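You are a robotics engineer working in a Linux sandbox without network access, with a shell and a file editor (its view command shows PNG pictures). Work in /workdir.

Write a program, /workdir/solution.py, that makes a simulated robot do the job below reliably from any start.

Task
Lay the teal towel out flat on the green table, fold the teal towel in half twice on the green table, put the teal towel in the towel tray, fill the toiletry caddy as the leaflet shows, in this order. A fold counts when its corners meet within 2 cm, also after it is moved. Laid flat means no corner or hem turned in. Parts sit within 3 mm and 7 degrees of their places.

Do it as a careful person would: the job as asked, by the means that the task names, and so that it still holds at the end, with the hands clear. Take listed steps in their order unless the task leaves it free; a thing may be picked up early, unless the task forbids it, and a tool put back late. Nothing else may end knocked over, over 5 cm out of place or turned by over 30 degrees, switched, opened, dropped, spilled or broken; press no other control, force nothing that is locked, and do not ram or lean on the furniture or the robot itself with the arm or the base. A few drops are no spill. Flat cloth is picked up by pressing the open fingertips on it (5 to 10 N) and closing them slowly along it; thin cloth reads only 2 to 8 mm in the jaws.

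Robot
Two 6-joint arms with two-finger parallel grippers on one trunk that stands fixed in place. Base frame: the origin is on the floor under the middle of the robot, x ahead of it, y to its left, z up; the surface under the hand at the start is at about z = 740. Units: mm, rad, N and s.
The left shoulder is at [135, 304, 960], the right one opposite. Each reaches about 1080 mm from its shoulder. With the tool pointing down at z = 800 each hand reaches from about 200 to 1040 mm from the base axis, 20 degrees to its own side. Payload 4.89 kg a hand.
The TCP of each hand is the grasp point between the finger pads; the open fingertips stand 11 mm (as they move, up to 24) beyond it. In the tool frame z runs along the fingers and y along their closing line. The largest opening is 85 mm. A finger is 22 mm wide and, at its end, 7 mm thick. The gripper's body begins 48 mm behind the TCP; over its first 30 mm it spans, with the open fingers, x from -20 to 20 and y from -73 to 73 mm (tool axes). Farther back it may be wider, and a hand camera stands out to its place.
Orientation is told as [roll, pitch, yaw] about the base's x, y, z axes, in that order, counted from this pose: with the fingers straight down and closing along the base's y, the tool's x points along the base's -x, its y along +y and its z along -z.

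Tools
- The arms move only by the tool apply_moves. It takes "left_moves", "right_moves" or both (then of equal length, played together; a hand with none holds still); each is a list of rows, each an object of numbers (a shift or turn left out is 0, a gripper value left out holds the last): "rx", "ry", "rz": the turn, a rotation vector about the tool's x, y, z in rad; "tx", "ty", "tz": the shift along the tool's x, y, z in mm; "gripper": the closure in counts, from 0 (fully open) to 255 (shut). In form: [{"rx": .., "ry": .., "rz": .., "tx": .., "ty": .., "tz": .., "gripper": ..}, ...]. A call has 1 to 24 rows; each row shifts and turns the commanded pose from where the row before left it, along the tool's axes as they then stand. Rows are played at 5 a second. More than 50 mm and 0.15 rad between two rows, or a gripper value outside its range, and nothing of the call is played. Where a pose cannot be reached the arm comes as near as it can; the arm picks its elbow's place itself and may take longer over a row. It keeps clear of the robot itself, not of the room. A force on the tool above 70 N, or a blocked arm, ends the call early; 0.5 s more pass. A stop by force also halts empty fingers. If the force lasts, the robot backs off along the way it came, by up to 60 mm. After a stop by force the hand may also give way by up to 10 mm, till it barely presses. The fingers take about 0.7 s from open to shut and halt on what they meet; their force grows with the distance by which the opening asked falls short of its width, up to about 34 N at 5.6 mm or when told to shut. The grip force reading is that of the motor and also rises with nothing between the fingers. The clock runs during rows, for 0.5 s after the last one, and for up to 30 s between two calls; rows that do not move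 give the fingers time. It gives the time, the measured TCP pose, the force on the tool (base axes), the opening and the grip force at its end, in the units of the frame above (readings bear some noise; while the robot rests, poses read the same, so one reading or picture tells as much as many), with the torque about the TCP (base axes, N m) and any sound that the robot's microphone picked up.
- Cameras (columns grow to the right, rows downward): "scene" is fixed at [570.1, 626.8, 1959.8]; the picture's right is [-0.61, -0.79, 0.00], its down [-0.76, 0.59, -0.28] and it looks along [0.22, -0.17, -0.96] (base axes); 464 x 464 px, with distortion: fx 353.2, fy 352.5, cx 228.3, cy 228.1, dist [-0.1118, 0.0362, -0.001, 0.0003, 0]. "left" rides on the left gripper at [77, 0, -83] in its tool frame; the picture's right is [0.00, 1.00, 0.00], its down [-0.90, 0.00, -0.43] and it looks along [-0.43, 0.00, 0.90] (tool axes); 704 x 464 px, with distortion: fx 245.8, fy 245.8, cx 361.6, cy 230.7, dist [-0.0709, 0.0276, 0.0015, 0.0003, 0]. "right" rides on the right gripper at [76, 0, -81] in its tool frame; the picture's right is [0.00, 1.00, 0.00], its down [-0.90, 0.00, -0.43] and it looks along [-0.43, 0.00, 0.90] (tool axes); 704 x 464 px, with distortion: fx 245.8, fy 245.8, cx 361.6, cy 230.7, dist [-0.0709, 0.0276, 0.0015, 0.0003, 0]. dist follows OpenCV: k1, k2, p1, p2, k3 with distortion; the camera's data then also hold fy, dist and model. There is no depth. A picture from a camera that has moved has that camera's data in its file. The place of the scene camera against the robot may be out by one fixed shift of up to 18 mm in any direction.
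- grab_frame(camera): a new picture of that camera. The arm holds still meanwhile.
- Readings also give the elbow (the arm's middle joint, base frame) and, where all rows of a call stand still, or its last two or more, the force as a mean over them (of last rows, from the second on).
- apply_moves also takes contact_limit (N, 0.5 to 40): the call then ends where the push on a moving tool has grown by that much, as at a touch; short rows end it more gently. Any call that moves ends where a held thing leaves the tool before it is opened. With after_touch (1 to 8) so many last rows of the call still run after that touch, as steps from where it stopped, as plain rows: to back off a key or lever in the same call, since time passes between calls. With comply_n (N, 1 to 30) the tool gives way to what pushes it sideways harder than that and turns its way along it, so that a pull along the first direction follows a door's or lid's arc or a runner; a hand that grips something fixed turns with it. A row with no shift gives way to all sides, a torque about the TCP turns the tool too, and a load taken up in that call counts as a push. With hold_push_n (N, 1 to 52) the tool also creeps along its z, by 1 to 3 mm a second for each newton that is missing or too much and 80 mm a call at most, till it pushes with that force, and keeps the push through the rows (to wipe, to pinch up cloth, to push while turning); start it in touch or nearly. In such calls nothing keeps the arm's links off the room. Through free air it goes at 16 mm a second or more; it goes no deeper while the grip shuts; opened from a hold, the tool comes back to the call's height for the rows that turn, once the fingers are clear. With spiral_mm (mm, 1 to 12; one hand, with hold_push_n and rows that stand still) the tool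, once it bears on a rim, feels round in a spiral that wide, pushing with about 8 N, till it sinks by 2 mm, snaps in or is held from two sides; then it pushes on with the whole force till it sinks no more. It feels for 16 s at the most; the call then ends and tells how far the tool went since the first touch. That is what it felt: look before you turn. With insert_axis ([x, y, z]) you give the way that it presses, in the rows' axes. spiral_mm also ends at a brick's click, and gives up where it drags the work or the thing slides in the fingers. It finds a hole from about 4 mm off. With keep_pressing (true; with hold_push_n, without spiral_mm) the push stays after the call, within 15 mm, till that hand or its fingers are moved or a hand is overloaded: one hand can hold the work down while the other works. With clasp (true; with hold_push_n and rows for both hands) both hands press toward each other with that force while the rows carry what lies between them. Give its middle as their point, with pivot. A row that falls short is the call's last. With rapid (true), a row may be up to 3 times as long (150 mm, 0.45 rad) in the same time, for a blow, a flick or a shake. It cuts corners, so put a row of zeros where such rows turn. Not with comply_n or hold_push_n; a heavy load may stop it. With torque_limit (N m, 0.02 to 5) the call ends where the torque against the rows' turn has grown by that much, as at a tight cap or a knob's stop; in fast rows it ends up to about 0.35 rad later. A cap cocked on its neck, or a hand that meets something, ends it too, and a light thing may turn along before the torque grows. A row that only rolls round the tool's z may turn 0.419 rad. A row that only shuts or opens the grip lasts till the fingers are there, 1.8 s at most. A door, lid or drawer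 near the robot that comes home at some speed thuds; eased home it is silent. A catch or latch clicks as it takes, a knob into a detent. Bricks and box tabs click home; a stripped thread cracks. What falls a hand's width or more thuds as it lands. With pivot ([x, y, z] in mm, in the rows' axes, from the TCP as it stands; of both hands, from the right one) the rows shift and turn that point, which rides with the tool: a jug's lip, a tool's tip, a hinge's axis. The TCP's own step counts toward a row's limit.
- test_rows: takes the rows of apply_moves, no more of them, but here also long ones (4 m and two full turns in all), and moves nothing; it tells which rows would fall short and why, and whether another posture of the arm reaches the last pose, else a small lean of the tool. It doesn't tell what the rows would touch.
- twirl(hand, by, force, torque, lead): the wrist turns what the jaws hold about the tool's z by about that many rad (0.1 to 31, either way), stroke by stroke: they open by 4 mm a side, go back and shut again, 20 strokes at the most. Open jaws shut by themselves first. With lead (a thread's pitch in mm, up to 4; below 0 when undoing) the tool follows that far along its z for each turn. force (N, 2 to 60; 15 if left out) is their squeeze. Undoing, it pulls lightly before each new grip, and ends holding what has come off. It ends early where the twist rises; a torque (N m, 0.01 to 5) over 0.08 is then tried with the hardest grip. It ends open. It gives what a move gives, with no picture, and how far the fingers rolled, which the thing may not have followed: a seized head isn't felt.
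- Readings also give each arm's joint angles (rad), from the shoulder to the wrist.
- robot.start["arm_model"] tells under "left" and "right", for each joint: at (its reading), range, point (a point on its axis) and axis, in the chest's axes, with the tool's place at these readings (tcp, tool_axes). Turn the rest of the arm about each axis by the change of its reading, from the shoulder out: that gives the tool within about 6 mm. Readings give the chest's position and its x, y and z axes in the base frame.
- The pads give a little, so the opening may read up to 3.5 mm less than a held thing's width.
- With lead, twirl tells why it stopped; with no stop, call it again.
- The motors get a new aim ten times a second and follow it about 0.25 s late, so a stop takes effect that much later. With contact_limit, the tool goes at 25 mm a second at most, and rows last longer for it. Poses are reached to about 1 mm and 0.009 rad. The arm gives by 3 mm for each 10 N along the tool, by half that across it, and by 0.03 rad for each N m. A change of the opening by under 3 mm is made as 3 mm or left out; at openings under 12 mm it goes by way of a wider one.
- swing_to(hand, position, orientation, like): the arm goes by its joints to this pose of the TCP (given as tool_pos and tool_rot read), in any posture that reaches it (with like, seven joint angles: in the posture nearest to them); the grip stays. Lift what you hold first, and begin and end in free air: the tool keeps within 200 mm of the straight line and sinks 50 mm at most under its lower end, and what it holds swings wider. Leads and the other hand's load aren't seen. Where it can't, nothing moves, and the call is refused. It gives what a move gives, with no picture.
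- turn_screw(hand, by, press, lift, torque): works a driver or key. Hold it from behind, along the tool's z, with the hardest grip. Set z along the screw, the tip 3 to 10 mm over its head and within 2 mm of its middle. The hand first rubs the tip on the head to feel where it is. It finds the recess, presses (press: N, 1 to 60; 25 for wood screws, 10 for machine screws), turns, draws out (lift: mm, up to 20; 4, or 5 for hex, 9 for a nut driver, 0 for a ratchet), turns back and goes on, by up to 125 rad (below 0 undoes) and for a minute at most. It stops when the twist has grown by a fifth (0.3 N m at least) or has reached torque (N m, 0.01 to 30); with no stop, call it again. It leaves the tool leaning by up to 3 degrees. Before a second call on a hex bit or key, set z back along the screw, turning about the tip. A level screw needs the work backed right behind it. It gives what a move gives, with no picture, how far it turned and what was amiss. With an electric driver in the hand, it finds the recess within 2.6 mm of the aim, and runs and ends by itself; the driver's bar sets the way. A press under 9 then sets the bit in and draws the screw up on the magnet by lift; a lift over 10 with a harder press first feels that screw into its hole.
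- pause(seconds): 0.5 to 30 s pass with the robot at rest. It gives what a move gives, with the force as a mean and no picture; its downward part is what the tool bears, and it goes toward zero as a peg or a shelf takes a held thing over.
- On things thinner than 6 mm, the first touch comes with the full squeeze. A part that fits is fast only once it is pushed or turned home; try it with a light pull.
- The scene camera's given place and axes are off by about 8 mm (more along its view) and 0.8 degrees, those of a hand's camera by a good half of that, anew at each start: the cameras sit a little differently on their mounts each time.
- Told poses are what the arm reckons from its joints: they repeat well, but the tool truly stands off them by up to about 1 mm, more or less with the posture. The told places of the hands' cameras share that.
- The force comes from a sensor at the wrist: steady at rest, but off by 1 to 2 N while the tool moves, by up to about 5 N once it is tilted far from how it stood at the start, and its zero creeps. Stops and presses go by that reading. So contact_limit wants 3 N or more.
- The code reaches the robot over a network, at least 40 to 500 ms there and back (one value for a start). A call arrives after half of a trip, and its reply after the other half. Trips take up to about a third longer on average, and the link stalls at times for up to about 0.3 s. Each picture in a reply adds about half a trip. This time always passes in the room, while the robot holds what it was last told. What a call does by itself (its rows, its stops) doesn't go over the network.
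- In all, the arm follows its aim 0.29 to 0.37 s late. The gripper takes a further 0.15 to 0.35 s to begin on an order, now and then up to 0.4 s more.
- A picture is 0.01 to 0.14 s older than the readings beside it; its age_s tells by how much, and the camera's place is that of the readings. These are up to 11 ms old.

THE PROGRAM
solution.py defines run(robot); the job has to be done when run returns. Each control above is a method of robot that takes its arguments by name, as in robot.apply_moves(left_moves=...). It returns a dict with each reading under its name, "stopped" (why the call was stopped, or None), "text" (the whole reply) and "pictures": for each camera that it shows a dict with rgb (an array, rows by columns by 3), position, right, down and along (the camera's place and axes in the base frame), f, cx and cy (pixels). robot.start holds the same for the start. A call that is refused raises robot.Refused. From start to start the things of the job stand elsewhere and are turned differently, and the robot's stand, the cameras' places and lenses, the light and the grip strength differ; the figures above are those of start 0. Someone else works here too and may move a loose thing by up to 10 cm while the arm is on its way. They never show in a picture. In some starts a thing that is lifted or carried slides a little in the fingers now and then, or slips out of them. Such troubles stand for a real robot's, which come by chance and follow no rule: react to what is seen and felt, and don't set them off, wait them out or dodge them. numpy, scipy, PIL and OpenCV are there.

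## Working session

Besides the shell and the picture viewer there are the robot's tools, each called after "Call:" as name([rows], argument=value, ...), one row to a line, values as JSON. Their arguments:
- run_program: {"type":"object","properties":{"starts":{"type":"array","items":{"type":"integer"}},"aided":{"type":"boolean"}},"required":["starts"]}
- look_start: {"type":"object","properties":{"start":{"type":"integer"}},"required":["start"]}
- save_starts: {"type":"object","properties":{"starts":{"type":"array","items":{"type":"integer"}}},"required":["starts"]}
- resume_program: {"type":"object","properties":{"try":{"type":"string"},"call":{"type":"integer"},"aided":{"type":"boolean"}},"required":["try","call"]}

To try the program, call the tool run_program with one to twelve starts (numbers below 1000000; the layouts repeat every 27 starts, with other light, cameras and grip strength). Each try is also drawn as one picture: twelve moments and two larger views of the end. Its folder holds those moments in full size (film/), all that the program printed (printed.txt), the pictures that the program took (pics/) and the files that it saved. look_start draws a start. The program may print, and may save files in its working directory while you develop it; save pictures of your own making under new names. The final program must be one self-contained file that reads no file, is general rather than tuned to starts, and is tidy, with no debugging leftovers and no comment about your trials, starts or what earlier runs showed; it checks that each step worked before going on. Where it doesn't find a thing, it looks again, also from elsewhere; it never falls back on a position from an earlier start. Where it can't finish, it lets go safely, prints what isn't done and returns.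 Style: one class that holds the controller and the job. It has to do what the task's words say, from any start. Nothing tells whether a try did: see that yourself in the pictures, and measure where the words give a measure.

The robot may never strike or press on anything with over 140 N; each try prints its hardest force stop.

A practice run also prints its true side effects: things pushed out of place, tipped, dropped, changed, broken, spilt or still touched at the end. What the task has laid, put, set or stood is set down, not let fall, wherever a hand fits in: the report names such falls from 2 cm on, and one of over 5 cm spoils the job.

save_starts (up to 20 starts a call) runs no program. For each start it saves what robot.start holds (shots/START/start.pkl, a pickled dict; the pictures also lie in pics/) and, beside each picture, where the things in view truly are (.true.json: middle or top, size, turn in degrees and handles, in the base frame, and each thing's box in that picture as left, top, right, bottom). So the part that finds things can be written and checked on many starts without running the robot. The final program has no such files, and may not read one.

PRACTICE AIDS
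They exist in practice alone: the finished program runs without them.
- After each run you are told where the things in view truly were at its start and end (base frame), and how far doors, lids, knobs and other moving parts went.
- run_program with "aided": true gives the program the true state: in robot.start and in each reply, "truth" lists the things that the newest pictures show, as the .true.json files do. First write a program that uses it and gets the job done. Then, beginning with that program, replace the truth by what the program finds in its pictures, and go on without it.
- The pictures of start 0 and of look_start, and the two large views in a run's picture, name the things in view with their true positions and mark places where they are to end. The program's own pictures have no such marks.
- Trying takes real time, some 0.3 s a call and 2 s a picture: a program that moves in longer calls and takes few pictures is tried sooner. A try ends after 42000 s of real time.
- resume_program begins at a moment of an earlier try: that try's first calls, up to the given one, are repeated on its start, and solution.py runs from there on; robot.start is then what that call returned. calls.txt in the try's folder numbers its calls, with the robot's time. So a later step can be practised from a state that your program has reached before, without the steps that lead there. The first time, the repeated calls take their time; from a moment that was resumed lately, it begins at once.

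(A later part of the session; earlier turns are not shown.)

```bash
cd /workdir; wc -l src/*.py; cat src/00_head.py src/10_motion.py
```

```text
  331 src/00_head.py
   71 src/10_motion.py
  149 src/20_see.py
  509 src/30_towel.py
   40 src/35_job.py
  309 src/40_caddy.py
    4 src/90_run.py
 1413 total
"""Lay a towel flat, fold it twice, put it in its tray and fill a toiletry caddy.

Lengths are in mm and angles in rad. Towel work is planned in table coordinates (u, v):
u runs along the near edge toward the tray, v runs into the table from that edge.
"""
import itertools
import math
from collections import namedtuple

import cv2
import numpy as np
from scipy import ndimage, optimize
from scipy.spatial.transform import Rotation

PI = math.pi
UP = np.array([0.0, 0.0, 1.0])

# Robot
HANDS = ('left', 'right')
TOOL_DOWN = np.diag([-1.0, 1.0, -1.0])
ARM_BASE = {'left': np.array([60.0, 420.0, 960.0]), 'right': np.array([60.0, -420.0, 960.0])}
MAX_STRETCH = 812.0
MAX_WRIST = 2.9
TIP = 24.0
HAND_HULL = np.array([(sign * x, side * y, z) for sign in (-1, 1) for side in (-1, 1) for x, y, z in (
    (11, 25, TIP), (11, 45, -15), (20, 0, -48), (20, 40, -48), (20, 73, -48), (42, 25, -78))] + [(95, -22, -70), (95, 22, -70), (60, 0, -70)])

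# Colours as log(R/G), log(B/G), log(G), each relative to the table top
PALETTE = {
    'table': (0, 0, -.1), 'teal': (-.39, .11, -.4), 'board': (.23, -.11, -.1), 'wood': (.33, -.28, 0),
    'dark wood': (.38, -.38, -.8), 'white': (.12, .1, .3), 'grey': (.1, .05, -.5), 'green': (-.27, -.24, -.45),
    'pink': (.53, .22, -.3), 'blue': (-.33, .5, -.5), 'orange': (.6, -.62, -.3), 'lavender': (.24, .38, 0),
    'yellow': (.27, -1, .1), 'terracotta': (.52, -.15, -.25), 'brown': (.41, -.13, -.68)}

# Towel and tray
TOWEL_WIDTH = 295.0
TOWEL_LENGTH = 410.0
LAYER = 5.0
INSET = 16.0
OVERHANG = 27.0
FOLDED_SIZES = {1: (300.0, 205.0), 2: (208.0, 153.0)}
WHOLE_LANE = (-20, 230), 420, 1
TRAY_INSIDE = (228.0, 288.0)
TRAY_HEIGHT = 28.0
MAP_PITCH = 1.5
MAP = np.stack(np.meshgrid(np.arange(-360, 640, MAP_PITCH), np.arange(-90, 600, MAP_PITCH)), -1)

# inward: the direction that halves the corner; flaw: how far it is from a sharp right angle between straight edges
Corner = namedtuple('Corner', 'point inward flaw')
Shape = namedtuple('Shape', 'line corners area')

# Caddy: x runs from the leaflet's left to its right, y from front to back
BOARD_HEIGHT = 9.0
CADDY_SIZE = (200.0, 122.0)
CADDY_HEIGHT = 20.0
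POCKET_DEPTH = 10.0
POCKET_PLAY = 1.2
BOTTLE_WIDTH = 30.0
BOTTLE_BODY = 62.0
LABEL_HALF_ANGLE = 1.34

# top: diameter or sides of the top face; foot: the same of what enters a pocket;
# hold: how far the fingertips reach down from the top; seat: height of the foot over the pocket's floor
Part = namedtuple('Part', 'name colour top foot height hold place seat')
PARTS = (
    Part('shampoo', 'green', (22,), (30,), 77, 12, (-72, 35), 0),
    Part('conditioner', 'pink', (22,), (30,), 77, 12, (-24, 35), 0),
    Part('shower gel', 'blue', (22,), (30,), 77, 12, (24, 35), 0),
    Part('body lotion', 'orange', (22,), (30,), 77, 12, (72, 35), 0),
    Part('lip balm tin', 'yellow', (34,), (34,), 23, 8, (72, -27), 0),
    Part('cotton bud pot', 'terracotta', (40,), (40,), 50, 18, (14, -27), 0),
    Part('soap dish', 'white', (58, 46), (58, 46), 20, 6.5, (-60, -27), 0),
    Part('pot lid', 'brown', (42,), None, 17, 7, (14, -27), 43),
    Part('soap', 'lavender', (44, 32), None, 15.5, 4.5, (-60, -27), 12.5))
BOTTLES = PARTS[:4]


# ---------------------------------------------------------------- geometry

def wrap(angle, period=2 * PI):
    return (angle + period / 2) % period - period / 2


def unit(angle):
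    return np.stack([np.cos(angle), np.sin(angle)], -1)


def bearing(vector):
    return math.atan2(vector[1], vector[0])


def norm(vectors):
    return np.linalg.norm(vectors, axis=-1)


def turned(points, angle):
    cos, sin = math.cos(angle), math.sin(angle)
    return np.asarray(points, float) @ np.array([[cos, sin], [-sin, cos]])


def placed(spot, points):
    """Points given in the axes of a spot (x, y, turn), in the axes that the spot is given in."""
    return spot[:2] + turned(points, spot[2])


def raised(points, z):
    points = np.asarray(points, float)
    return np.concatenate([points, np.broadcast_to(z, points.shape[:-1])[..., None]], -1)


def grid(centre, half, pitch):
    steps = np.arange(-half, half + pitch / 2, pitch)
    return np.stack(np.meshgrid(steps, steps), -1) + centre


def outline(size, count=32):
    """Points and outward normals of a circle (one size) or a rectangle (two), about the origin."""
    if len(size) == 1:
        normals = unit(np.arange(count) * 2 * PI / count)
        return normals * size[0] / 2, normals
    normals = np.repeat(unit(np.arange(4) * PI / 2), count // 4, 0)
    sideways = np.tile(np.linspace(-.7, .7, count // 4), 4)[:, None] * turned(normals, PI / 2)
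    return (normals + sideways) * size / 2, normals


def outside(points, size):
    """How far points lie outside a circle or rectangle about the origin; negative within."""
    if len(size) == 1:
        return norm(points) - size[0] / 2
    return (np.abs(points) - np.divide(size, 2)).max(-1)


def fingertip(opening):
    """How far the fingertips stand beyond the TCP."""
    return np.interp(opening, (23, 44, 58, 85), (24.3, 22.4, 19.8, 11.4))


def attitude(yaw, lean=(0, 0)):
    """Tool axes for a yaw and a lean (a level vector: where the fingers tilt to, and by how much)."""
    turn = Rotation.from_rotvec([lean[1], -lean[0], 0]) * Rotation.from_rotvec([0, 0, yaw])
    return turn.as_matrix() @ TOOL_DOWN


def posture(hand, position, axes):
    """Stretch of the arm, the bearing of its first joint and the turn of its last one for a tool pose."""
    wrist = position - 242 * axes[:, 2] - ARM_BASE[hand]
    radius = math.sqrt(max(wrist[0] ** 2 + wrist[1] ** 2 - 134 ** 2, 1))
    swing = bearing(wrist) + math.atan2(134, radius) * (1 if hand == 'left' else -1)
    ahead = raised(unit(swing), 0)
    link = np.cross(axes[:, 2], np.cross(UP, ahead))
    link /= norm(link)
    turn = math.atan2(np.cross(link, axes[:, 0]) @ axes[:, 2], -link @ axes[:, 0])
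    return math.hypot(radius - 100 * link @ ahead, wrist[2] - 100 * link[2]), swing, turn


def coordinates(hand, position, axes):
    """A pose as position, yaw and lean, the yaw unwrapped so that blending stays in the wrist's range."""
    level = norm(axes[:2, 2])
    lean = axes[:2, 2] * math.atan2(level, -axes[2, 2]) / max(level, 1e-9)
    spin = (attitude(0, lean) @ TOOL_DOWN).T @ axes @ TOOL_DOWN
    yaw = sum(posture(hand, position, axes)[1:])
    return np.r_[position, yaw + wrap(bearing(spin[:, 0]) - yaw), lean]


def azimuth(hand, point):
    return bearing(point[:2] - ARM_BASE[hand][:2])


def distance(hand, point):
    return norm(point[..., :2] - ARM_BASE[hand][:2])


def within_reach(hand, position, axes):
    """The pose, drawn toward the arm's base as far as the arm's length asks."""
    while posture(hand, position, axes)[0] > MAX_STRETCH + 2 and distance(hand, position) > 300:
        position = position - raised(2 * unit(azimuth(hand, position)), 0)
    return position, axes


def aim(hand, tip, yaw, toward, lean=0.0):
    """The pose with the fingertips at a point that leans toward a bearing no more than it has to."""
    for lean in np.arange(lean, max(lean + .01, 1.3), .02):
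        axes = attitude(yaw, lean * unit(toward))
        position = tip - TIP * axes[:, 2]
        if posture(hand, position, axes)[0] < MAX_STRETCH:
            break
    return position, axes


def outward(hand, tip, lean=0.0, roll=0.0):
    """The pose that reaches farthest: leaning away from the arm's base, the camera on top unless rolled."""
    for aside in np.arange(.08, .5, .02):
        toward = azimuth(hand, tip) + (-aside if hand == 'left' else aside)
        pose = aim(hand, tip, toward + PI + roll, toward, lean)
        if abs(posture(hand, *pose)[2]) < MAX_WRIST + .04:
            break
    return pose


# ---------------------------------------------------------------- pictures

def remounted(view, error):
    """The view with its camera shifted and turned by a mount error, in the camera's own axes."""
    position, axes = view['told']
    return dict(view, position=position + error[:3] @ axes, axes=Rotation.from_rotvec(error[3:]).as_matrix() @ axes)


def project(view, points):
    local = (points - view['position']) @ view['axes'].T
    depth = np.maximum(local[..., 2], 1e-3)
    x, y = local[..., 0] / depth, local[..., 1] / depth
    k1, k2, p1, p2, k3 = view['dist']
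    r2 = x * x + y * y
    gain = 1 + k1 * r2 + k2 * r2 ** 2 + k3 * r2 ** 3
    pixels = np.stack([view['cx'] + view['f'] * (x * gain + 2 * p1 * x * y + p2 * (r2 + 2 * x * x)),
                       view['cy'] + view['fy'] * (y * gain + 2 * p2 * x * y + p1 * (r2 + 2 * y * y))], -1)
    return np.where(r2[..., None] < 4, pixels, -1e4)


def sample(view, image, points):
    """An image's values where points (rows by columns by 3) appear; NaN where they are out of sight."""
    return cv2.remap(image, project(view, points).astype(np.float32), None, cv2.INTER_LINEAR,
                     borderMode=cv2.BORDER_CONSTANT, borderValue=(np.nan,) * 4)


def share(views, colours, points):
    """In what share of the views that see them the points have one of these colours."""
    wanted = [list(PALETTE).index(colour) for colour in colours]
    seen = np.array([sample(view, np.where(view['hidden'], np.nan, np.isin(view['label'], wanted)).astype(np.float32),
                            points) for view in views])
    return np.nansum(seen, 0) / np.maximum(np.isfinite(seen).sum(0), 1)


def find_edges(view, points, normals, reach, rising):
    """Search across an outline for its edge; gives which points have one, its pixels and its pixel normals."""
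    steps = np.arange(-reach - .5, reach + .6, .25)
    profiles = sample(view, view['contrast'], points[:, None] + steps[:, None] * normals[:, None])
    slopes = ndimage.gaussian_filter1d(np.nan_to_num(profiles), 2, axis=1, order=1, mode='nearest') * 4
    strength = slopes[..., 0] if rising else norm(slopes)
    rows, best = np.arange(len(points)), strength[:, 2:-2].argmax(1) + 2
    before, peak, after = (strength[rows, best + shift] for shift in (-1, 0, 1))
    found = np.isfinite(profiles).all((1, 2)) & (peak >= np.maximum(before, after)) & (peak > (2 if rising else 5))
    offsets = steps[best] + .125 * np.clip((before - after) / (before - 2 * peak + after - 1e-9), -1, 1)
    edge = (points + offsets[:, None] * normals)[found]
    pixels = project(view, edge)
    across = turned(project(view, edge + .1 * np.cross(normals[found], UP)) - pixels, PI / 2)
    return found, pixels, across / norm(across)[:, None]


def fit_outline(views, model, guess, slack, reaches, rising=False, far_side=False, mount=False):
    """Fit model(parameters) -> (points, normals) to the edges in the views.

    slack holds each parameter's expected spread about the guess. With mount, the last six parameters
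    are the camera's mount error. Gives the parameters and the share of the outline that agrees.
    """
    def cameras(x):
        return [remounted(view, x[-6:]) for view in views] if mount else views

    def misses(x):
        points = model(x)[0]
        return np.concatenate([((project(view, points[used]) - pixels) * across).sum(1)
                               for view, (used, pixels, across) in zip(cameras(x), edges)])

    fitted = guess = np.array(guess, float)
    for reach in reaches:
        points, normals = model(fitted)
        edges, sought = [], 0
        for view in cameras(fitted):
            sight = points - view['position']
            facing = (sight * normals).sum(1) > -.08 * norm(sight) if far_side else np.ones(len(points), bool)
            used = np.flatnonzero(facing & np.isfinite(sample(view, view['contrast'], points[None])[0, :, 0]))
            if len(used):
                found, pixels, across = find_edges(view, points[used], normals[used], reach, rising)
                edges.append((used[found], pixels, across))
            else:
                edges.append((used, np.zeros((0, 2)), np.zeros((0, 2))))
            sought += len(used)
        fitted = optimize.least_squares(lambda x: np.r_[misses(x), (x - guess) / slack * .3], fitted, x_scale=slack,
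                                        loss='cauchy', f_scale=reach / 3).x
    return fitted, (np.abs(misses(fitted)) < .7).sum() / max(sought, 24)


def flat_model(points, normals):
    """Model of a level outline with the parameters x, y, z, yaw."""
    return lambda x: (raised(turned(points, x[3]) + x[:2], x[2]), raised(turned(normals, x[3]), 0))


def match(area, size, pitch):
    """For each cell, how well an area fills a circle or rectangle there and ends around it, and at what yaw."""
    cells = grid(0, pitch * math.ceil((norm(size) / 2 + 7) / pitch), pitch)
    yaws = np.arange(0, PI, PI / 24) if len(size) == 2 else [0.0]
    scores = []
    for yaw in yaws:
        gap = outside(turned(cells, -yaw), size)
        within, around = gap < -1, (gap > 1.5) & (gap < 6)
        scores.append(cv2.filter2D(area, -1, within / within.sum() - around / around.sum(), borderType=cv2.BORDER_CONSTANT))
    return np.max(scores, 0), np.asarray(yaws)[np.argmax(scores, 0)]


def largest(mask):
    labels, count = ndimage.label(mask)
    return labels == np.bincount(labels[mask]).argmax() if count else mask


def straight_line(points):
    """A point on the line through some points, its direction from the first to the last, and their scatter."""
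    centre = points.mean(0)
    _, spread, axes = np.linalg.svd(points - centre, full_matrices=False)
    return centre, axes[0] * np.sign(axes[0] @ (points[-1] - points[0])), spread[1] / math.sqrt(len(points))


def trace(mask):
    """The outline, the convex corners and the area of the largest patch in a mask over MAP."""
    mask = largest(ndimage.binary_opening(mask))
    if mask.sum() < 1500:
        return None
    columns, rows = max(cv2.findContours(mask.astype(np.uint8), cv2.RETR_EXTERNAL, cv2.CHAIN_APPROX_NONE)[0], key=len)[:, 0].T
    line = ndimage.gaussian_filter1d(MAP[rows, columns], 1, axis=0, mode='wrap')
    run = np.cumsum(norm(line - np.roll(line, 1, 0)))
    line = np.stack([np.interp(np.arange(0, run[-1], 2), run, axis, period=run[-1]) for axis in line.T], -1)
    before, after = line - np.roll(line, 9, 0), np.roll(line, -9, 0) - line
    bend = np.arctan2((turned(before, -PI / 2) * after).sum(1), (before * after).sum(1))
    corners = []
    for index in np.flatnonzero((bend > .8) & (bend == ndimage.maximum_filter1d(bend, 19, mode='wrap'))):
        (a, along_a, rough_a), (b, along_b, rough_b) = (
            straight_line(line[(index + side * np.arange(4, 24)) % len(line)]) for side in (-1, 1))
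        point = a + along_a * np.linalg.lstsq(np.c_[along_a, -along_b], b - a, rcond=None)[0][0]
        blunt = norm(line - point).min()
        flaw = 12 * abs(along_a @ along_b) + 3 * (rough_a + rough_b) + blunt
        corners.append(Corner(point if blunt < 10 else line[index], unit(bearing(along_a + along_b)), flaw))
    return Shape(line, corners, cv2.contourArea(line.astype(np.float32)))


class Housekeeper:
    """Controls the robot and does the job."""

    def __init__(self, robot):
        self.robot = robot
        self.reading = robot.start
        self.mount = {camera: np.zeros(6) for camera in (*HANDS, 'scene')}
        self.tints = dict.fromkeys(self.mount, (0, np.float32([-.13, -.1, 5.2])))
        self.table_z = 740.0
        self.origin = self.heading = self.board = self.caddy = None
        self.towel_view = WHOLE_LANE
        self.clearance = np.full(MAP.shape[:2], 999.0)
        self.last_seen = {}
        self.seated = set()

    # ------------------------------------------------------------ moving

    def pose(self, hand):
        rotation = Rotation.from_euler('xyz', self.reading[hand + '_tool_rot'])
        return np.array(self.reading[hand + '_tool_pos'], float), rotation.as_matrix() @ TOOL_DOWN

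    def opening(self, hand):
        return self.reading[hand + '_opening']

    def play(self, rows, **options):
        """Play rows, given by hand; False if a call was stopped."""
        for first in range(0, len(next(iter(rows.values()))), 24):
            moves = {hand + '_moves': rows[hand][first:first + 24] for hand in rows}
            self.reading = self.robot.apply_moves(**moves, **options)
            if self.reading['stopped']:
                return False
        return True

    def move(self, *stations, step=45.0, opening=None, rest=1, **options):
        """Go through stations, each a dict of hand: (position, axes); False if stopped on the way."""
        rows = {hand: [] for hand in stations[0]}
        at = {hand: self.pose(hand) for hand in rows}
        grip = {} if opening is None else {'gripper': round((85 - opening) * 3)}
        for station in stations:
            legs = {hand: (coordinates(hand, *at[hand]), coordinates(hand, *within_reach(hand, *station[hand]))) for hand in rows}
            count = max(math.ceil(max(norm(b[:3] - a[:3]) / step, norm(b[3:] - a[3:]) / .14, .1)) for a, b in legs.values())
            for hand, (a, b) in legs.items():
                for blend in np.linspace(a, b, count + 1)[1:]:
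                    position, axes = at[hand]
                    at[hand] = blend[:3], attitude(blend[3], blend[4:])
                    change = np.r_[(blend[:3] - position) @ axes, Rotation.from_matrix(axes.T @ at[hand][1]).as_rotvec()]
                    rows[hand].append(dict(zip(('tx', 'ty', 'tz', 'rx', 'ry', 'rz'), change.tolist()), **grip))
        return self.play({hand: rows[hand] + [{}] * rest for hand in rows}, **options)

    def shift(self, hands, offset, **options):
        return self.move({hand: (self.pose(hand)[0] + offset, self.pose(hand)[1]) for hand in hands}, **options)

    def set_fingers(self, hands, opening):
        self.play({hand: [{'gripper': round((85 - opening) * 3)}] for hand in hands})

    def go(self, position, axes, **options):
        return self.move({'left': (position, axes)}, **options)

    def park(self, hand):
        """Raise a hand and take it back beside the robot."""
        position, axes = self.pose(hand)
        home = raised(ARM_BASE[hand][:2] + (380, 100 if hand == 'left' else 0), self.table_z + 330)
        inward = (home - position) * (1, 1, 0) * .1
        self.move({hand: (raised((position + inward)[:2], max(position[2], self.table_z + 220)), axes)},
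                  {hand: (home, attitude(0 if hand == 'left' else 1.5))}, opening=85, rest=0)

    def can_turn_to(self, xy, yaw):
        """Whether the left wrist reaches this yaw with the tool upright."""
        return abs(posture('left', raised(xy, 900), attitude(yaw))[2]) < MAX_WRIST
```

```bash
cd /workdir; cat src/20_see.py
```

```text
    # ------------------------------------------------------------ looking

    def world(self, uv, height=0.0):
        """Base-frame points from table coordinates and a height over the table."""
        return raised(self.origin + turned(np.multiply(uv, (1, -1)), self.heading), self.table_z + np.asarray(height))

    def on_table(self, points):
        return turned(np.asarray(points)[..., :2] - self.origin, -self.heading) * (1, -1)

    def look(self, camera='left', load=None):
        picture = self.robot.grab_frame(camera=camera)['pictures'][camera]
        told = picture['position'], np.array([picture['right'], picture['down'], picture['along']])
        view = remounted(dict(picture, told=told), self.mount[camera])
        view['hidden'] = self.gripper_mask(camera, view, load)
        rgb = cv2.GaussianBlur(picture['rgb'].astype(np.float32), (0, 0), .7)
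        tint = np.log(rgb + 6) @ np.float32([[1, 0, 0], [-1, -1, 1], [0, 1, 0]])
        tint -= self.table_tint(camera, view, tint)
        view['label'] = np.argmin([norm((tint - np.float32(colour)) * np.float32([1, 1, .22])) for colour in PALETTE.values()], 0)
        tint[view['hidden']] = rgb[view['hidden']] = np.nan
        view['tint'] = tint
        view['contrast'] = rgb @ np.float32([[1, .3, 1, 0], [0, .3, -1, -1], [-.5, .3, 0, 1]])
        return view

    def table_tint(self, camera, view, tint):
        """The commonest greenish tint at the table's height, from the camera's widest view so far."""
        seen = sample(view, tint, raised(grid((900, 200), 1100, 30), self.table_z)).reshape(-1, 3)
        seen = seen[(seen[:, 0] + seen[:, 1] < -.07) & (np.abs(seen[:, 0] - seen[:, 1]) < .4) & (seen[:, 2] > 4.6)]
        alike = norm(seen[:, None, :2] - seen[:, :2]) < .035
        if len(seen) and alike.sum(1).max() > self.tints[camera][0]:
            self.tints[camera] = alike.sum(1).max(), np.median(seen[alike[alike.sum(1).argmax()]], 0)
        return self.tints[camera][1]

    def gripper_mask(self, camera, view, load):
        """The pixels of a hand's camera that its own fingers and palm hide, and a part that it holds."""
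        mask = np.zeros(view['rgb'].shape[:2], np.uint8)
        if camera in HANDS:
            position, axes = self.pose(camera)
            margin = 2 if self.mount[camera].any() else 8
            inner, tip = self.opening(camera) / 2, fingertip(self.opening(camera))
            finger = np.array([(inner - margin, tip + margin), (inner + 10 + margin, tip + margin),
                               (inner - margin, tip - 45), (inner + 40 + margin, tip - 46), (85, -62), (25, -62)])
            bodies = [[(x, y, z) for y, z in profile for x in (-12 - margin, 14 + margin)]
                      for profile in (finger, finger * (-1, 1), [(-45, -46), (45, -46), (-45, -62), (45, -62)])]
            if load:
                rim = outline([norm(load.foot or load.top) + 6])[0]
                bodies.append(np.vstack([raised(rim, tip - load.hold + depth) for depth in (-4, load.height + 4)]))
            for body in bodies:
                pixels = project(view, position + body @ axes.T)
                cv2.fillConvexPoly(mask, cv2.convexHull(pixels[pixels[:, 0] > -5e3].astype(np.int32)), 1)
        return mask > 0

    def look_at(self, target, span, turn, lean=0.0, hand='left'):
        """A picture from a hand a span away from a target; turn is the wrist's, lean is away from the camera."""
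        yaw = azimuth(hand, target) + (.2 if hand == 'left' else -.2) + turn
        axes = attitude(yaw, -lean * unit(yaw + PI * (abs(turn) < 2)))
        position = target - axes @ (np.array([-.2, 0, .98]) * span + (77, 0, -83))
        self.move({hand: (position, axes)}, opening=85, rest=2)
        return self.look(hand)

    def find_table(self):
        """Set table coordinates from the scene camera."""
        for _ in range(3):
            for hand in HANDS:
                self.park(hand)
            view = self.look('scene')
            cells = grid((900, 200), 1100, 5)
            tint = sample(view, view['tint'], raised(cells, self.table_z))
            top = largest(ndimage.binary_opening((norm(tint[..., :2]) < .06) & (np.abs(tint[..., 2]) < .6), iterations=2))
            if not top.any():
                continue
            centre, sides, degrees = cv2.minAreaRect(cells[top].astype(np.float32))
            if min(sides) > 500:
                inward = math.radians(degrees + 90 * (sides[0] > sides[1]))
                inward += PI * (unit(inward) @ centre < 0)
                self.heading = wrap(inward + PI / 2)
                self.origin = centre - unit(inward) * min(sides) / 2
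                return view
        raise RuntimeError('the table was not found')

    def table_patch(self, view, side):
        """The middle of the wooden thing that stands on one side of the table's near half (+1: toward u)."""
        cells = grid((side * 330, 310), 300, 5)
        wooden = share([view], ('board', 'wood', 'dark wood', 'orange'), self.world(cells, 10)) > .5
        labels, count = ndimage.label(ndimage.binary_opening(ndimage.binary_closing(wooden, iterations=2), iterations=4))
        if not count:
            return np.array([side * 330.0, 210.0])
        return cells[labels == np.bincount(labels[labels > 0]).argmax()].mean(0)

    # ------------------------------------------------------------ the caddy's place, and the camera's

    def caddy_outline(self):
        """Edges of the caddy's top that are in the open, with normals that point onto the wood."""
        points, normals = outline(CADDY_SIZE, 48)
        edges = [(points, -normals)]
        for part in PARTS:
            if part.foot and part not in self.seated:
                points, normals = outline(np.add(part.foot, POCKET_PLAY))
                edges.append((points + part.place, normals))
        return tuple(np.vstack(column) for column in zip(*edges))

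    def search_caddy(self, view):
        """The caddy's rough x, y, z, yaw in one view, wherever and however it stands."""
        top = self.table_z + BOARD_HEIGHT + CADDY_HEIGHT
        cells = grid(view['position'][:2], 360, 2)
        slopes = np.gradient(sample(view, view['contrast'], raised(cells, top))[..., 0])[::-1]
        slopes = [cv2.GaussianBlur(np.nan_to_num(slope / (np.hypot(*slopes) + 4)), (0, 0), 1) for slope in slopes]
        points, normals = self.caddy_outline()
        best = -1, None
        for yaw in np.arange(-PI, PI, PI / 60):
            columns, rows = np.round(turned(points, yaw) / 2).astype(int).T + 60
            score = 0
            for slope, weights in zip(slopes, turned(normals, yaw).T):
                kernel = np.zeros((121, 121), np.float32)
                np.add.at(kernel, (rows, columns), weights / len(points))
                score = score + cv2.filter2D(slope, -1, kernel, borderType=cv2.BORDER_CONSTANT)
            if score.max() > best[0]:
                best = score.max(), np.r_[cells.reshape(-1, 2)[score.argmax()], top, yaw]
        return best[1]

    def calibrate(self, hand):
        """Look at the caddy from several sides, and fit its place together with the hand camera's mount error."""
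        model = flat_model(*self.caddy_outline())
        for offset in ((0, 60), (0, 160), (-120, 60), (0, -40)):
            view = self.look_at(self.world(self.board + offset), 330, PI / 2, hand=hand)
            caddy, agreement = fit_outline([view], model, self.search_caddy(view), (9, 9, 9, .1), (5, 3, 2), rising=True)
            if agreement < .5:
                continue
            views = [view] + [self.look_at(caddy[:3], 210, turn, lean, hand)
                              for turn, lean in ((2.5, 0), (.5, 0), (.5, .5), (-1.3, .5), (-1.7, 0))]
            fitted, agreement = fit_outline(views, model, np.r_[caddy, np.zeros(6)], (9, 9, 9, .1, 9, 9, 9, .02, .02, .02),
                                            (9, 9, 5, 3, 2, 1.5), rising=True, mount=True)
            if agreement > .6:
                self.caddy, self.mount[hand] = fitted[:4], fitted[4:]
                self.table_z = self.caddy[2] - CADDY_HEIGHT - BOARD_HEIGHT
                return
        raise RuntimeError('the caddy was not found')

    def track_caddy(self, views):
        """Update the caddy's place from views of it; False if it is not to be seen."""
        model = flat_model(*self.caddy_outline())
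        for search in (False, True):
            guess = self.search_caddy(views[-1]) if search else self.caddy.copy()
            guess[2] = self.table_z + BOARD_HEIGHT + CADDY_HEIGHT
            fitted, agreement = fit_outline(views, model, guess, (5, 5, .005, .05), (3, 2, 1.2), rising=True)
            if agreement > .4:
                self.caddy = fitted
                return True
        return False
```

```bash
cd /workdir; sed -n 1,260p src/30_towel.py
```

```text
    # ------------------------------------------------------------ seeing the towel

    def overview(self, centre, span=420, spread=70):
        """Two pictures from above a point of the table, their long side across the table."""
        views = []
        for side in (-1, 1):
            target = self.world(centre + np.array([side * spread, 0]))
            turn = wrap(self.heading - azimuth('left', target) - .2)
            if posture('left', *self.pose('left'))[2] < turn - PI / 2 and turn > .4:
                turn -= PI
            views.append(self.look_at(target, span, turn))
        return views

    def find_edge(self):
        """Set the table's near edge exactly, from the left hand's camera."""
        for centre in ((0, 130), (0, 60), (0, 220)):
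            views = self.overview(np.array(centre), 330)
            top = largest(ndimage.binary_opening(share(views, ('table', 'teal'), self.world(MAP)) > .5, iterations=2))
            edge = MAP[top.argmax(0), np.arange(MAP.shape[1])]
            edge = edge[(np.abs(edge[:, 0]) < 200) & (np.abs(edge[:, 1]) < 80)]
            if len(edge) > 150:
                du, dv, u, v = cv2.fitLine(edge.astype(np.float32), cv2.DIST_HUBER, 0, .01, .01).ravel()
                self.origin, self.heading = self.world((0, v - u * dv / du - .7))[:2], self.heading - math.atan(dv / du)
                return
        raise RuntimeError("the table's edge was not found")

    def see_towel(self, centre, span, layers):
        """The towel's shape; also notes what else takes up room on the table."""
        self.withdraw()
        for offset in ((0, 0), (0, -60), (260, 0), (-160, 0)):
            views = self.overview(np.add(centre, offset), span)
            bare, teal = (share(views, colours, self.world(MAP, layers * LAYER - 2)) for colours in (('table', 'grey'), ('teal',)))
            other = share(views, set(PALETTE) - {'table', 'grey', 'teal'}, self.world(MAP))
            taken = ndimage.binary_opening(((self.clearance < 0) & (bare < .4)) | (other > .6), iterations=2) & (MAP[..., 1] > 8)
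            self.clearance = MAP_PITCH * (ndimage.distance_transform_edt(~taken) - ndimage.distance_transform_edt(taken))
            shape = trace(teal > .55)
            if shape:
                return shape
        raise RuntimeError('the towel was not found')

    def corner_near(self, views, point, within, layers=1):
        """The towel's corner that lies next to a point."""
        shape = trace(share(views, ['teal'], self.world(MAP, layers * LAYER - 2)) > .55)
        corners = [corner for corner in (shape.corners if shape else []) if norm(corner.point - point) < within]
        if not corners:
            raise RuntimeError('a corner of the towel is not where it should be')
        return min(corners, key=lambda corner: corner.flaw + norm(corner.point - point) / 6), shape

    @staticmethod
    def rectangle(shape):
        """The shape's corners nearest to those of the box around it: near and far toward -u, near and far toward u."""
        box = cv2.boxPoints(cv2.minAreaRect(shape.line.astype(np.float32)))
        box = [box[(box @ way).argmax()] for way in ((-1, -1), (-1, 1), (1, -1), (1, 1))]
        return [min(shape.corners + [Corner(point, None, 99)], key=lambda corner: norm(corner.point - point) + 40 * (corner.flaw == 99))
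                for point in box]

    def is_flat(self, shape):
        a, b, c, d = corners = self.rectangle(shape)
        sides = np.array([norm(one.point - other.point) for one, other in ((a, c), (b, d), (a, b), (c, d))])
        return (max(corner.flaw for corner in corners) < 13 and shape.area > .965 * TOWEL_WIDTH * TOWEL_LENGTH
                and np.abs(sides - np.repeat([TOWEL_WIDTH, TOWEL_LENGTH], 2)).max() < 14
                and shape.line[:, 1].min() > 2 and self.room(shape.line).min() > -6)

    @staticmethod
    def is_folded(shape, size):
        """Whether the outline is a full rectangle of this size; a layer that is out of place enlarges it."""
        sides = np.sort(cv2.minAreaRect(shape.line.astype(np.float32))[1])
        return bool(np.all(np.abs(sides - np.sort(size)) < 14)) and shape.area > .88 * sides.prod()

    # ------------------------------------------------------------ room on the table

    def room(self, points):
        """The distance from points of the table to the nearest thing on it other than the towel."""
        cells = np.round((points - MAP[0, 0]) / MAP_PITCH).astype(int).clip(0, np.subtract(MAP.shape[1::-1], 1))
        return self.clearance[cells[..., 1], cells[..., 0]]

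    def fits(self, pose, margin=8):
        """Whether a hand at this pose keeps clear of the things on the table; the leaflet at the back is tall."""
        hull = pose[0] + HAND_HULL @ pose[1].T
        points = self.on_table(hull)
        exposed = (hull[:, 2] < self.table_z + TRAY_HEIGHT + margin) | (points[:, 1] > 490)
        return (self.room(points[exposed]).min() > margin
                and all(self.gap_to_others(None, point[None, :2], point[2] - margin) > margin for point in hull))

    def choose_spot(self, size, nearest, farthest, merit, turns=np.linspace(-.12, .12, 9)):
        """Where to draw a cloth of some size onto the table, by free room and by merit(at).

        The spot is its near corner toward -u and its turn; at(x, y) gives a point of the cloth for all spots.
        """
        u, v, turn = (axis.ravel() for axis in np.meshgrid(np.arange(-260, -60, 3.0), np.arange(nearest, farthest, 6.0), turns))
        corners = np.c_[u, v + size[0] * np.maximum(-turn, 0)]

        def at(x, y):
            return corners + x * unit(turn) + y * unit(turn + PI / 2)

        rim = [at(x, y) for x in (0, size[0]) for y in np.arange(size[1], -farthest, -12)]
        rim += [at(x, size[1]) for x in np.arange(0, size[0], 20)]
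        room = self.room(np.array(rim)).min(0)
        best = (np.minimum(room, 24) + 6 * np.minimum(room - 7, 0) + merit(at) - 50 * np.abs(turn)).argmax()
        return np.r_[corners[best], turn[best]]

    def strain(self, hand, points, easy):
        """How far points of the table lie beyond a distance from an arm's base."""
        return np.maximum(distance(hand, self.world(points)) - easy, 0)

    def flat_spot(self):
        return self.choose_spot((TOWEL_WIDTH, TOWEL_LENGTH + 8), 28, 50, lambda at: (
            at(0, 0)[:, 1] / 30 - (self.strain('right', at(INSET, 0), 990) / 20) ** 2
            - (self.strain('left', at(TOWEL_WIDTH - INSET, 385), 1020) / 20) ** 2))

    def fold_spot(self):
        """Where to make the first fold, so that the right hand has room to take its side edge for the second."""
        tall = np.array([self.on_table(pose) for pose, _ in self.last_seen.values() if pose[2] > self.table_z + 45] + [(0, 1e4)])

        def merit(at):
            grip = at(12, 172) - at(0, 0) * (0, 1) - (0, OVERHANG)
            gap = outside(tall - grip[:, None] + (32, 0), (110, 70)).min(1) - 15
            return 2 * np.minimum(gap, 14) - 2 * self.strain('right', grip, 972) - at(0, 0)[:, 1] / 6

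        return self.choose_spot((TOWEL_WIDTH + 6, 240), 14, 15, merit)

    def lane_edge(self, depth):
        """The least u at which cloth can be laid on the table, from its near edge to some depth."""
        return self.choose_spot((210, depth), 30, 31, lambda at: -at(0, 0)[:, 0] / 5, [0])[0]

    # ------------------------------------------------------------ handling cloth

    def tip(self, hand):
        """A hand's fingertips as u, v and height over the table."""
        position, axes = self.pose(hand)
        tip = position + TIP * axes[:, 2]
        return np.r_[self.on_table(tip), tip[2] - self.table_z]

    def has_cloth(self, hand):
        return 1.2 < self.opening(hand) < 20

    def square(self, right, left, height, back=0.0, lean=.2, roll=0.0):
        """Both hands at two points, closing across the table or turned back from that; the right one may be rolled on."""
        tip = self.world(left, height)
        for more in np.arange(0, .6, .02):
            pose = aim('left', tip, self.heading + PI + back + more, azimuth('left', tip))
            if -MAX_WRIST < posture('left', *pose)[2] < 1:
                break
        return {'right': outward('right', self.world(right, height), lean, back * .94 + roll), 'left': pose}

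    def withdraw(self):
        """Take the empty right hand out of the way."""
        u, v, height = self.tip('right')
        if u > -550 and not self.has_cloth('right'):
            self.move({'right': outward('right', self.world((u - 20, v), max(height, 170)), .3)},
                      {'right': outward('right', self.world((-620, 330), 300), .5)}, rest=0)

    def carry(self, *stations, **options):
        if not self.move(*stations, **options) or not all(map(self.has_cloth, stations[0])):
            raise RuntimeError('the towel slipped from the fingers')

    def pinch(self, poses, opening=35, corner=None, layers=1):
        """Pinch up cloth at poses, given by hand, whose fingertips are on the table, if a corner is still there."""
        def lifted(height):
            return {hand: (position + (height + 11 * norm(axes[:2, 2])) * UP, axes) for hand, (position, axes) in poses.items()}

        self.move(lifted(130), opening=opening, rest=2)
        if corner is not None:
            self.corner_near([self.look()], corner, 9, layers)
        self.move(lifted(30), step=30)
        for hand in poses:
            self.move({hand: lifted(-6)[hand]}, step=5, contact_limit=4, rest=0)
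            if self.tip(hand)[2] > 22:
                raise RuntimeError('the fingers met something other than the towel')
        closing = [{'gripper': round(count)} for count in (*np.linspace((85 - opening) * 3, 210, 5), 255)]
        self.play({hand: closing + [{}] * 3 for hand in poses}, hold_push_n=7)
        if not all(map(self.has_cloth, poses)):
            raise RuntimeError('the fingers did not catch the towel')

    def let_go(self, hands, opening=45):
        self.set_fingers(hands, opening)
        self.shift(hands, 90 * UP, step=25, rest=0)

    def put_down(self):
        """Lay whatever cloth the hands hold along the free lane, and let go."""
        hands = [hand for hand in HANDS if self.has_cloth(hand)]
        if all(self.tip(hand)[2] < 35 for hand in hands):
            hands = []
        for hand in HANDS:
            if hand not in hands:
                self.set_fingers([hand], 45)
                self.shift([hand], max(150 - self.tip(hand)[2], 0) * UP, step=25, rest=0)
        if hands == ['right']:
            self.park('left')
        self.withdraw()
        if hands:
            width = min(norm(self.tip('left') - self.tip('right')), 200) * (len(hands) - 1)
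            u = self.flat_spot()[0] + (TOWEL_WIDTH - width) / 2
            u -= self.strain('right', (u, 140), 1030) * ('right' in hands)
            start, height = self.tip(hands[0])[1], self.tip(hands[0])[2]
            path = [self.square((u, v), (u + width, v), z)
                    for v, z in ((start, max(height, 200)), (110, 550), (120, 490), (320, 280), (400, 30))]
            self.move(*({hand: station[hand] for hand in hands} for station in path), step=25)
            self.let_go(hands)

    def end_grips(self, right, left, offset=0, height=0, lean=0.0):
        """The hands' poses for holding the two corners of the near end."""
        end = np.r_[right, bearing(left - right)]
        return self.square(*placed(end, [(INSET, 10), (norm(left - right) - INSET, 10)]) + (0, offset), height, -end[2], lean)

    def take_end(self, right, left):
        """Pinch up the two corners of the near end; gives the distance between the hands."""
        self.pinch(self.end_grips(right, left), corner=left)
        self.carry(self.end_grips(right, left, 25, 80, .2), self.end_grips(right, left, 10, 280, .2), step=35, rest=0)
        return norm(left - right) - 2 * INSET - 1

    def drape(self, spot, width, roll=0.0):
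        """Hang the towel beyond the near edge and start drawing it over that edge toward a spot.

        Without a width between the hands, it is found by drawing them apart. Gives held(y, height):
        the hands' poses that keep the towel straight, y counted from the spot.
        """
        def held(y, height):
            grips = placed(spot, [(TOWEL_WIDTH - INSET - width, y + lead), (TOWEL_WIDTH - INSET, y)])
            return self.square(*grips, height, -spot[2], roll=roll)

        lead, edge = 0, -placed(spot, (TOWEL_WIDTH / 2, 0))[1]
        known, width = width, width or norm(self.tip('left') - self.tip('right'))
        self.carry(held(edge - 85, 425), step=30, rest=2)
        if not known:
            width = 285
            self.move({'right': held(edge - 85, 425)['right']}, step=5, contact_limit=3.5)
            width = norm(self.tip('left') - self.tip('right')) - 6
        self.carry(*(held(edge + y, height) for y, height in ((-85, 300), (-45, 245), (15, 165), (215, 105))), step=30, rest=2)
        across = np.arange(TOWEL_WIDTH - 90, TOWEL_WIDTH + 60)
        points = placed(spot, np.stack(np.meshgrid(across, edge + np.arange(25, 45, 4)), -1))
        covered = share([self.look()], ['teal'], self.world(points, 10)).mean(0) > .5
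        if covered.any():
            lead = np.clip(width * (across[covered].max() - TOWEL_WIDTH) / 200, -45, 45)
        return held

    # ------------------------------------------------------------ laying the towel flat

    def free_end(self, shape):
        """The right and the left corner of a short edge that faces the robot within reach, if there is one."""
        ends = []
        for right, left in itertools.permutations(shape.corners, 2):
            edge = left.point - right.point
            if (shape.area > .6 * TOWEL_WIDTH * TOWEL_LENGTH and -25 < norm(edge) - TOWEL_WIDTH < 15 and edge[0] > .85 * norm(edge)
                    and max(left.flaw, right.flaw) < 14 and (left.inward + right.inward)[1] > 1 and min(left.point[1], right.point[1]) > 1
                    and not self.strain('right', right.point, 1050) and not self.strain('left', left.point, 960)
                    and all(self.fits(pose, 0) for pose in self.end_grips(right.point, left.point).values())):
                ends.append((left.flaw + right.flaw, len(ends), (right.point, left.point)))
        return min(ends)[2] if ends else None

    def spread(self, width=None, roll=0.0):
        """Draw the towel that both hands hold by a short edge out over the table, and let go."""
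        held = self.drape(self.flat_spot(), width, roll)
        self.carry(held(340, 55), held(386, 12), step=25, rest=2)
        self.let_go(HANDS, 35)

    def corner_grip(self, hand, corner, skew):
        """A pose with room for pinching a corner, closing at about a skew to its bisector; None if there is none.
```

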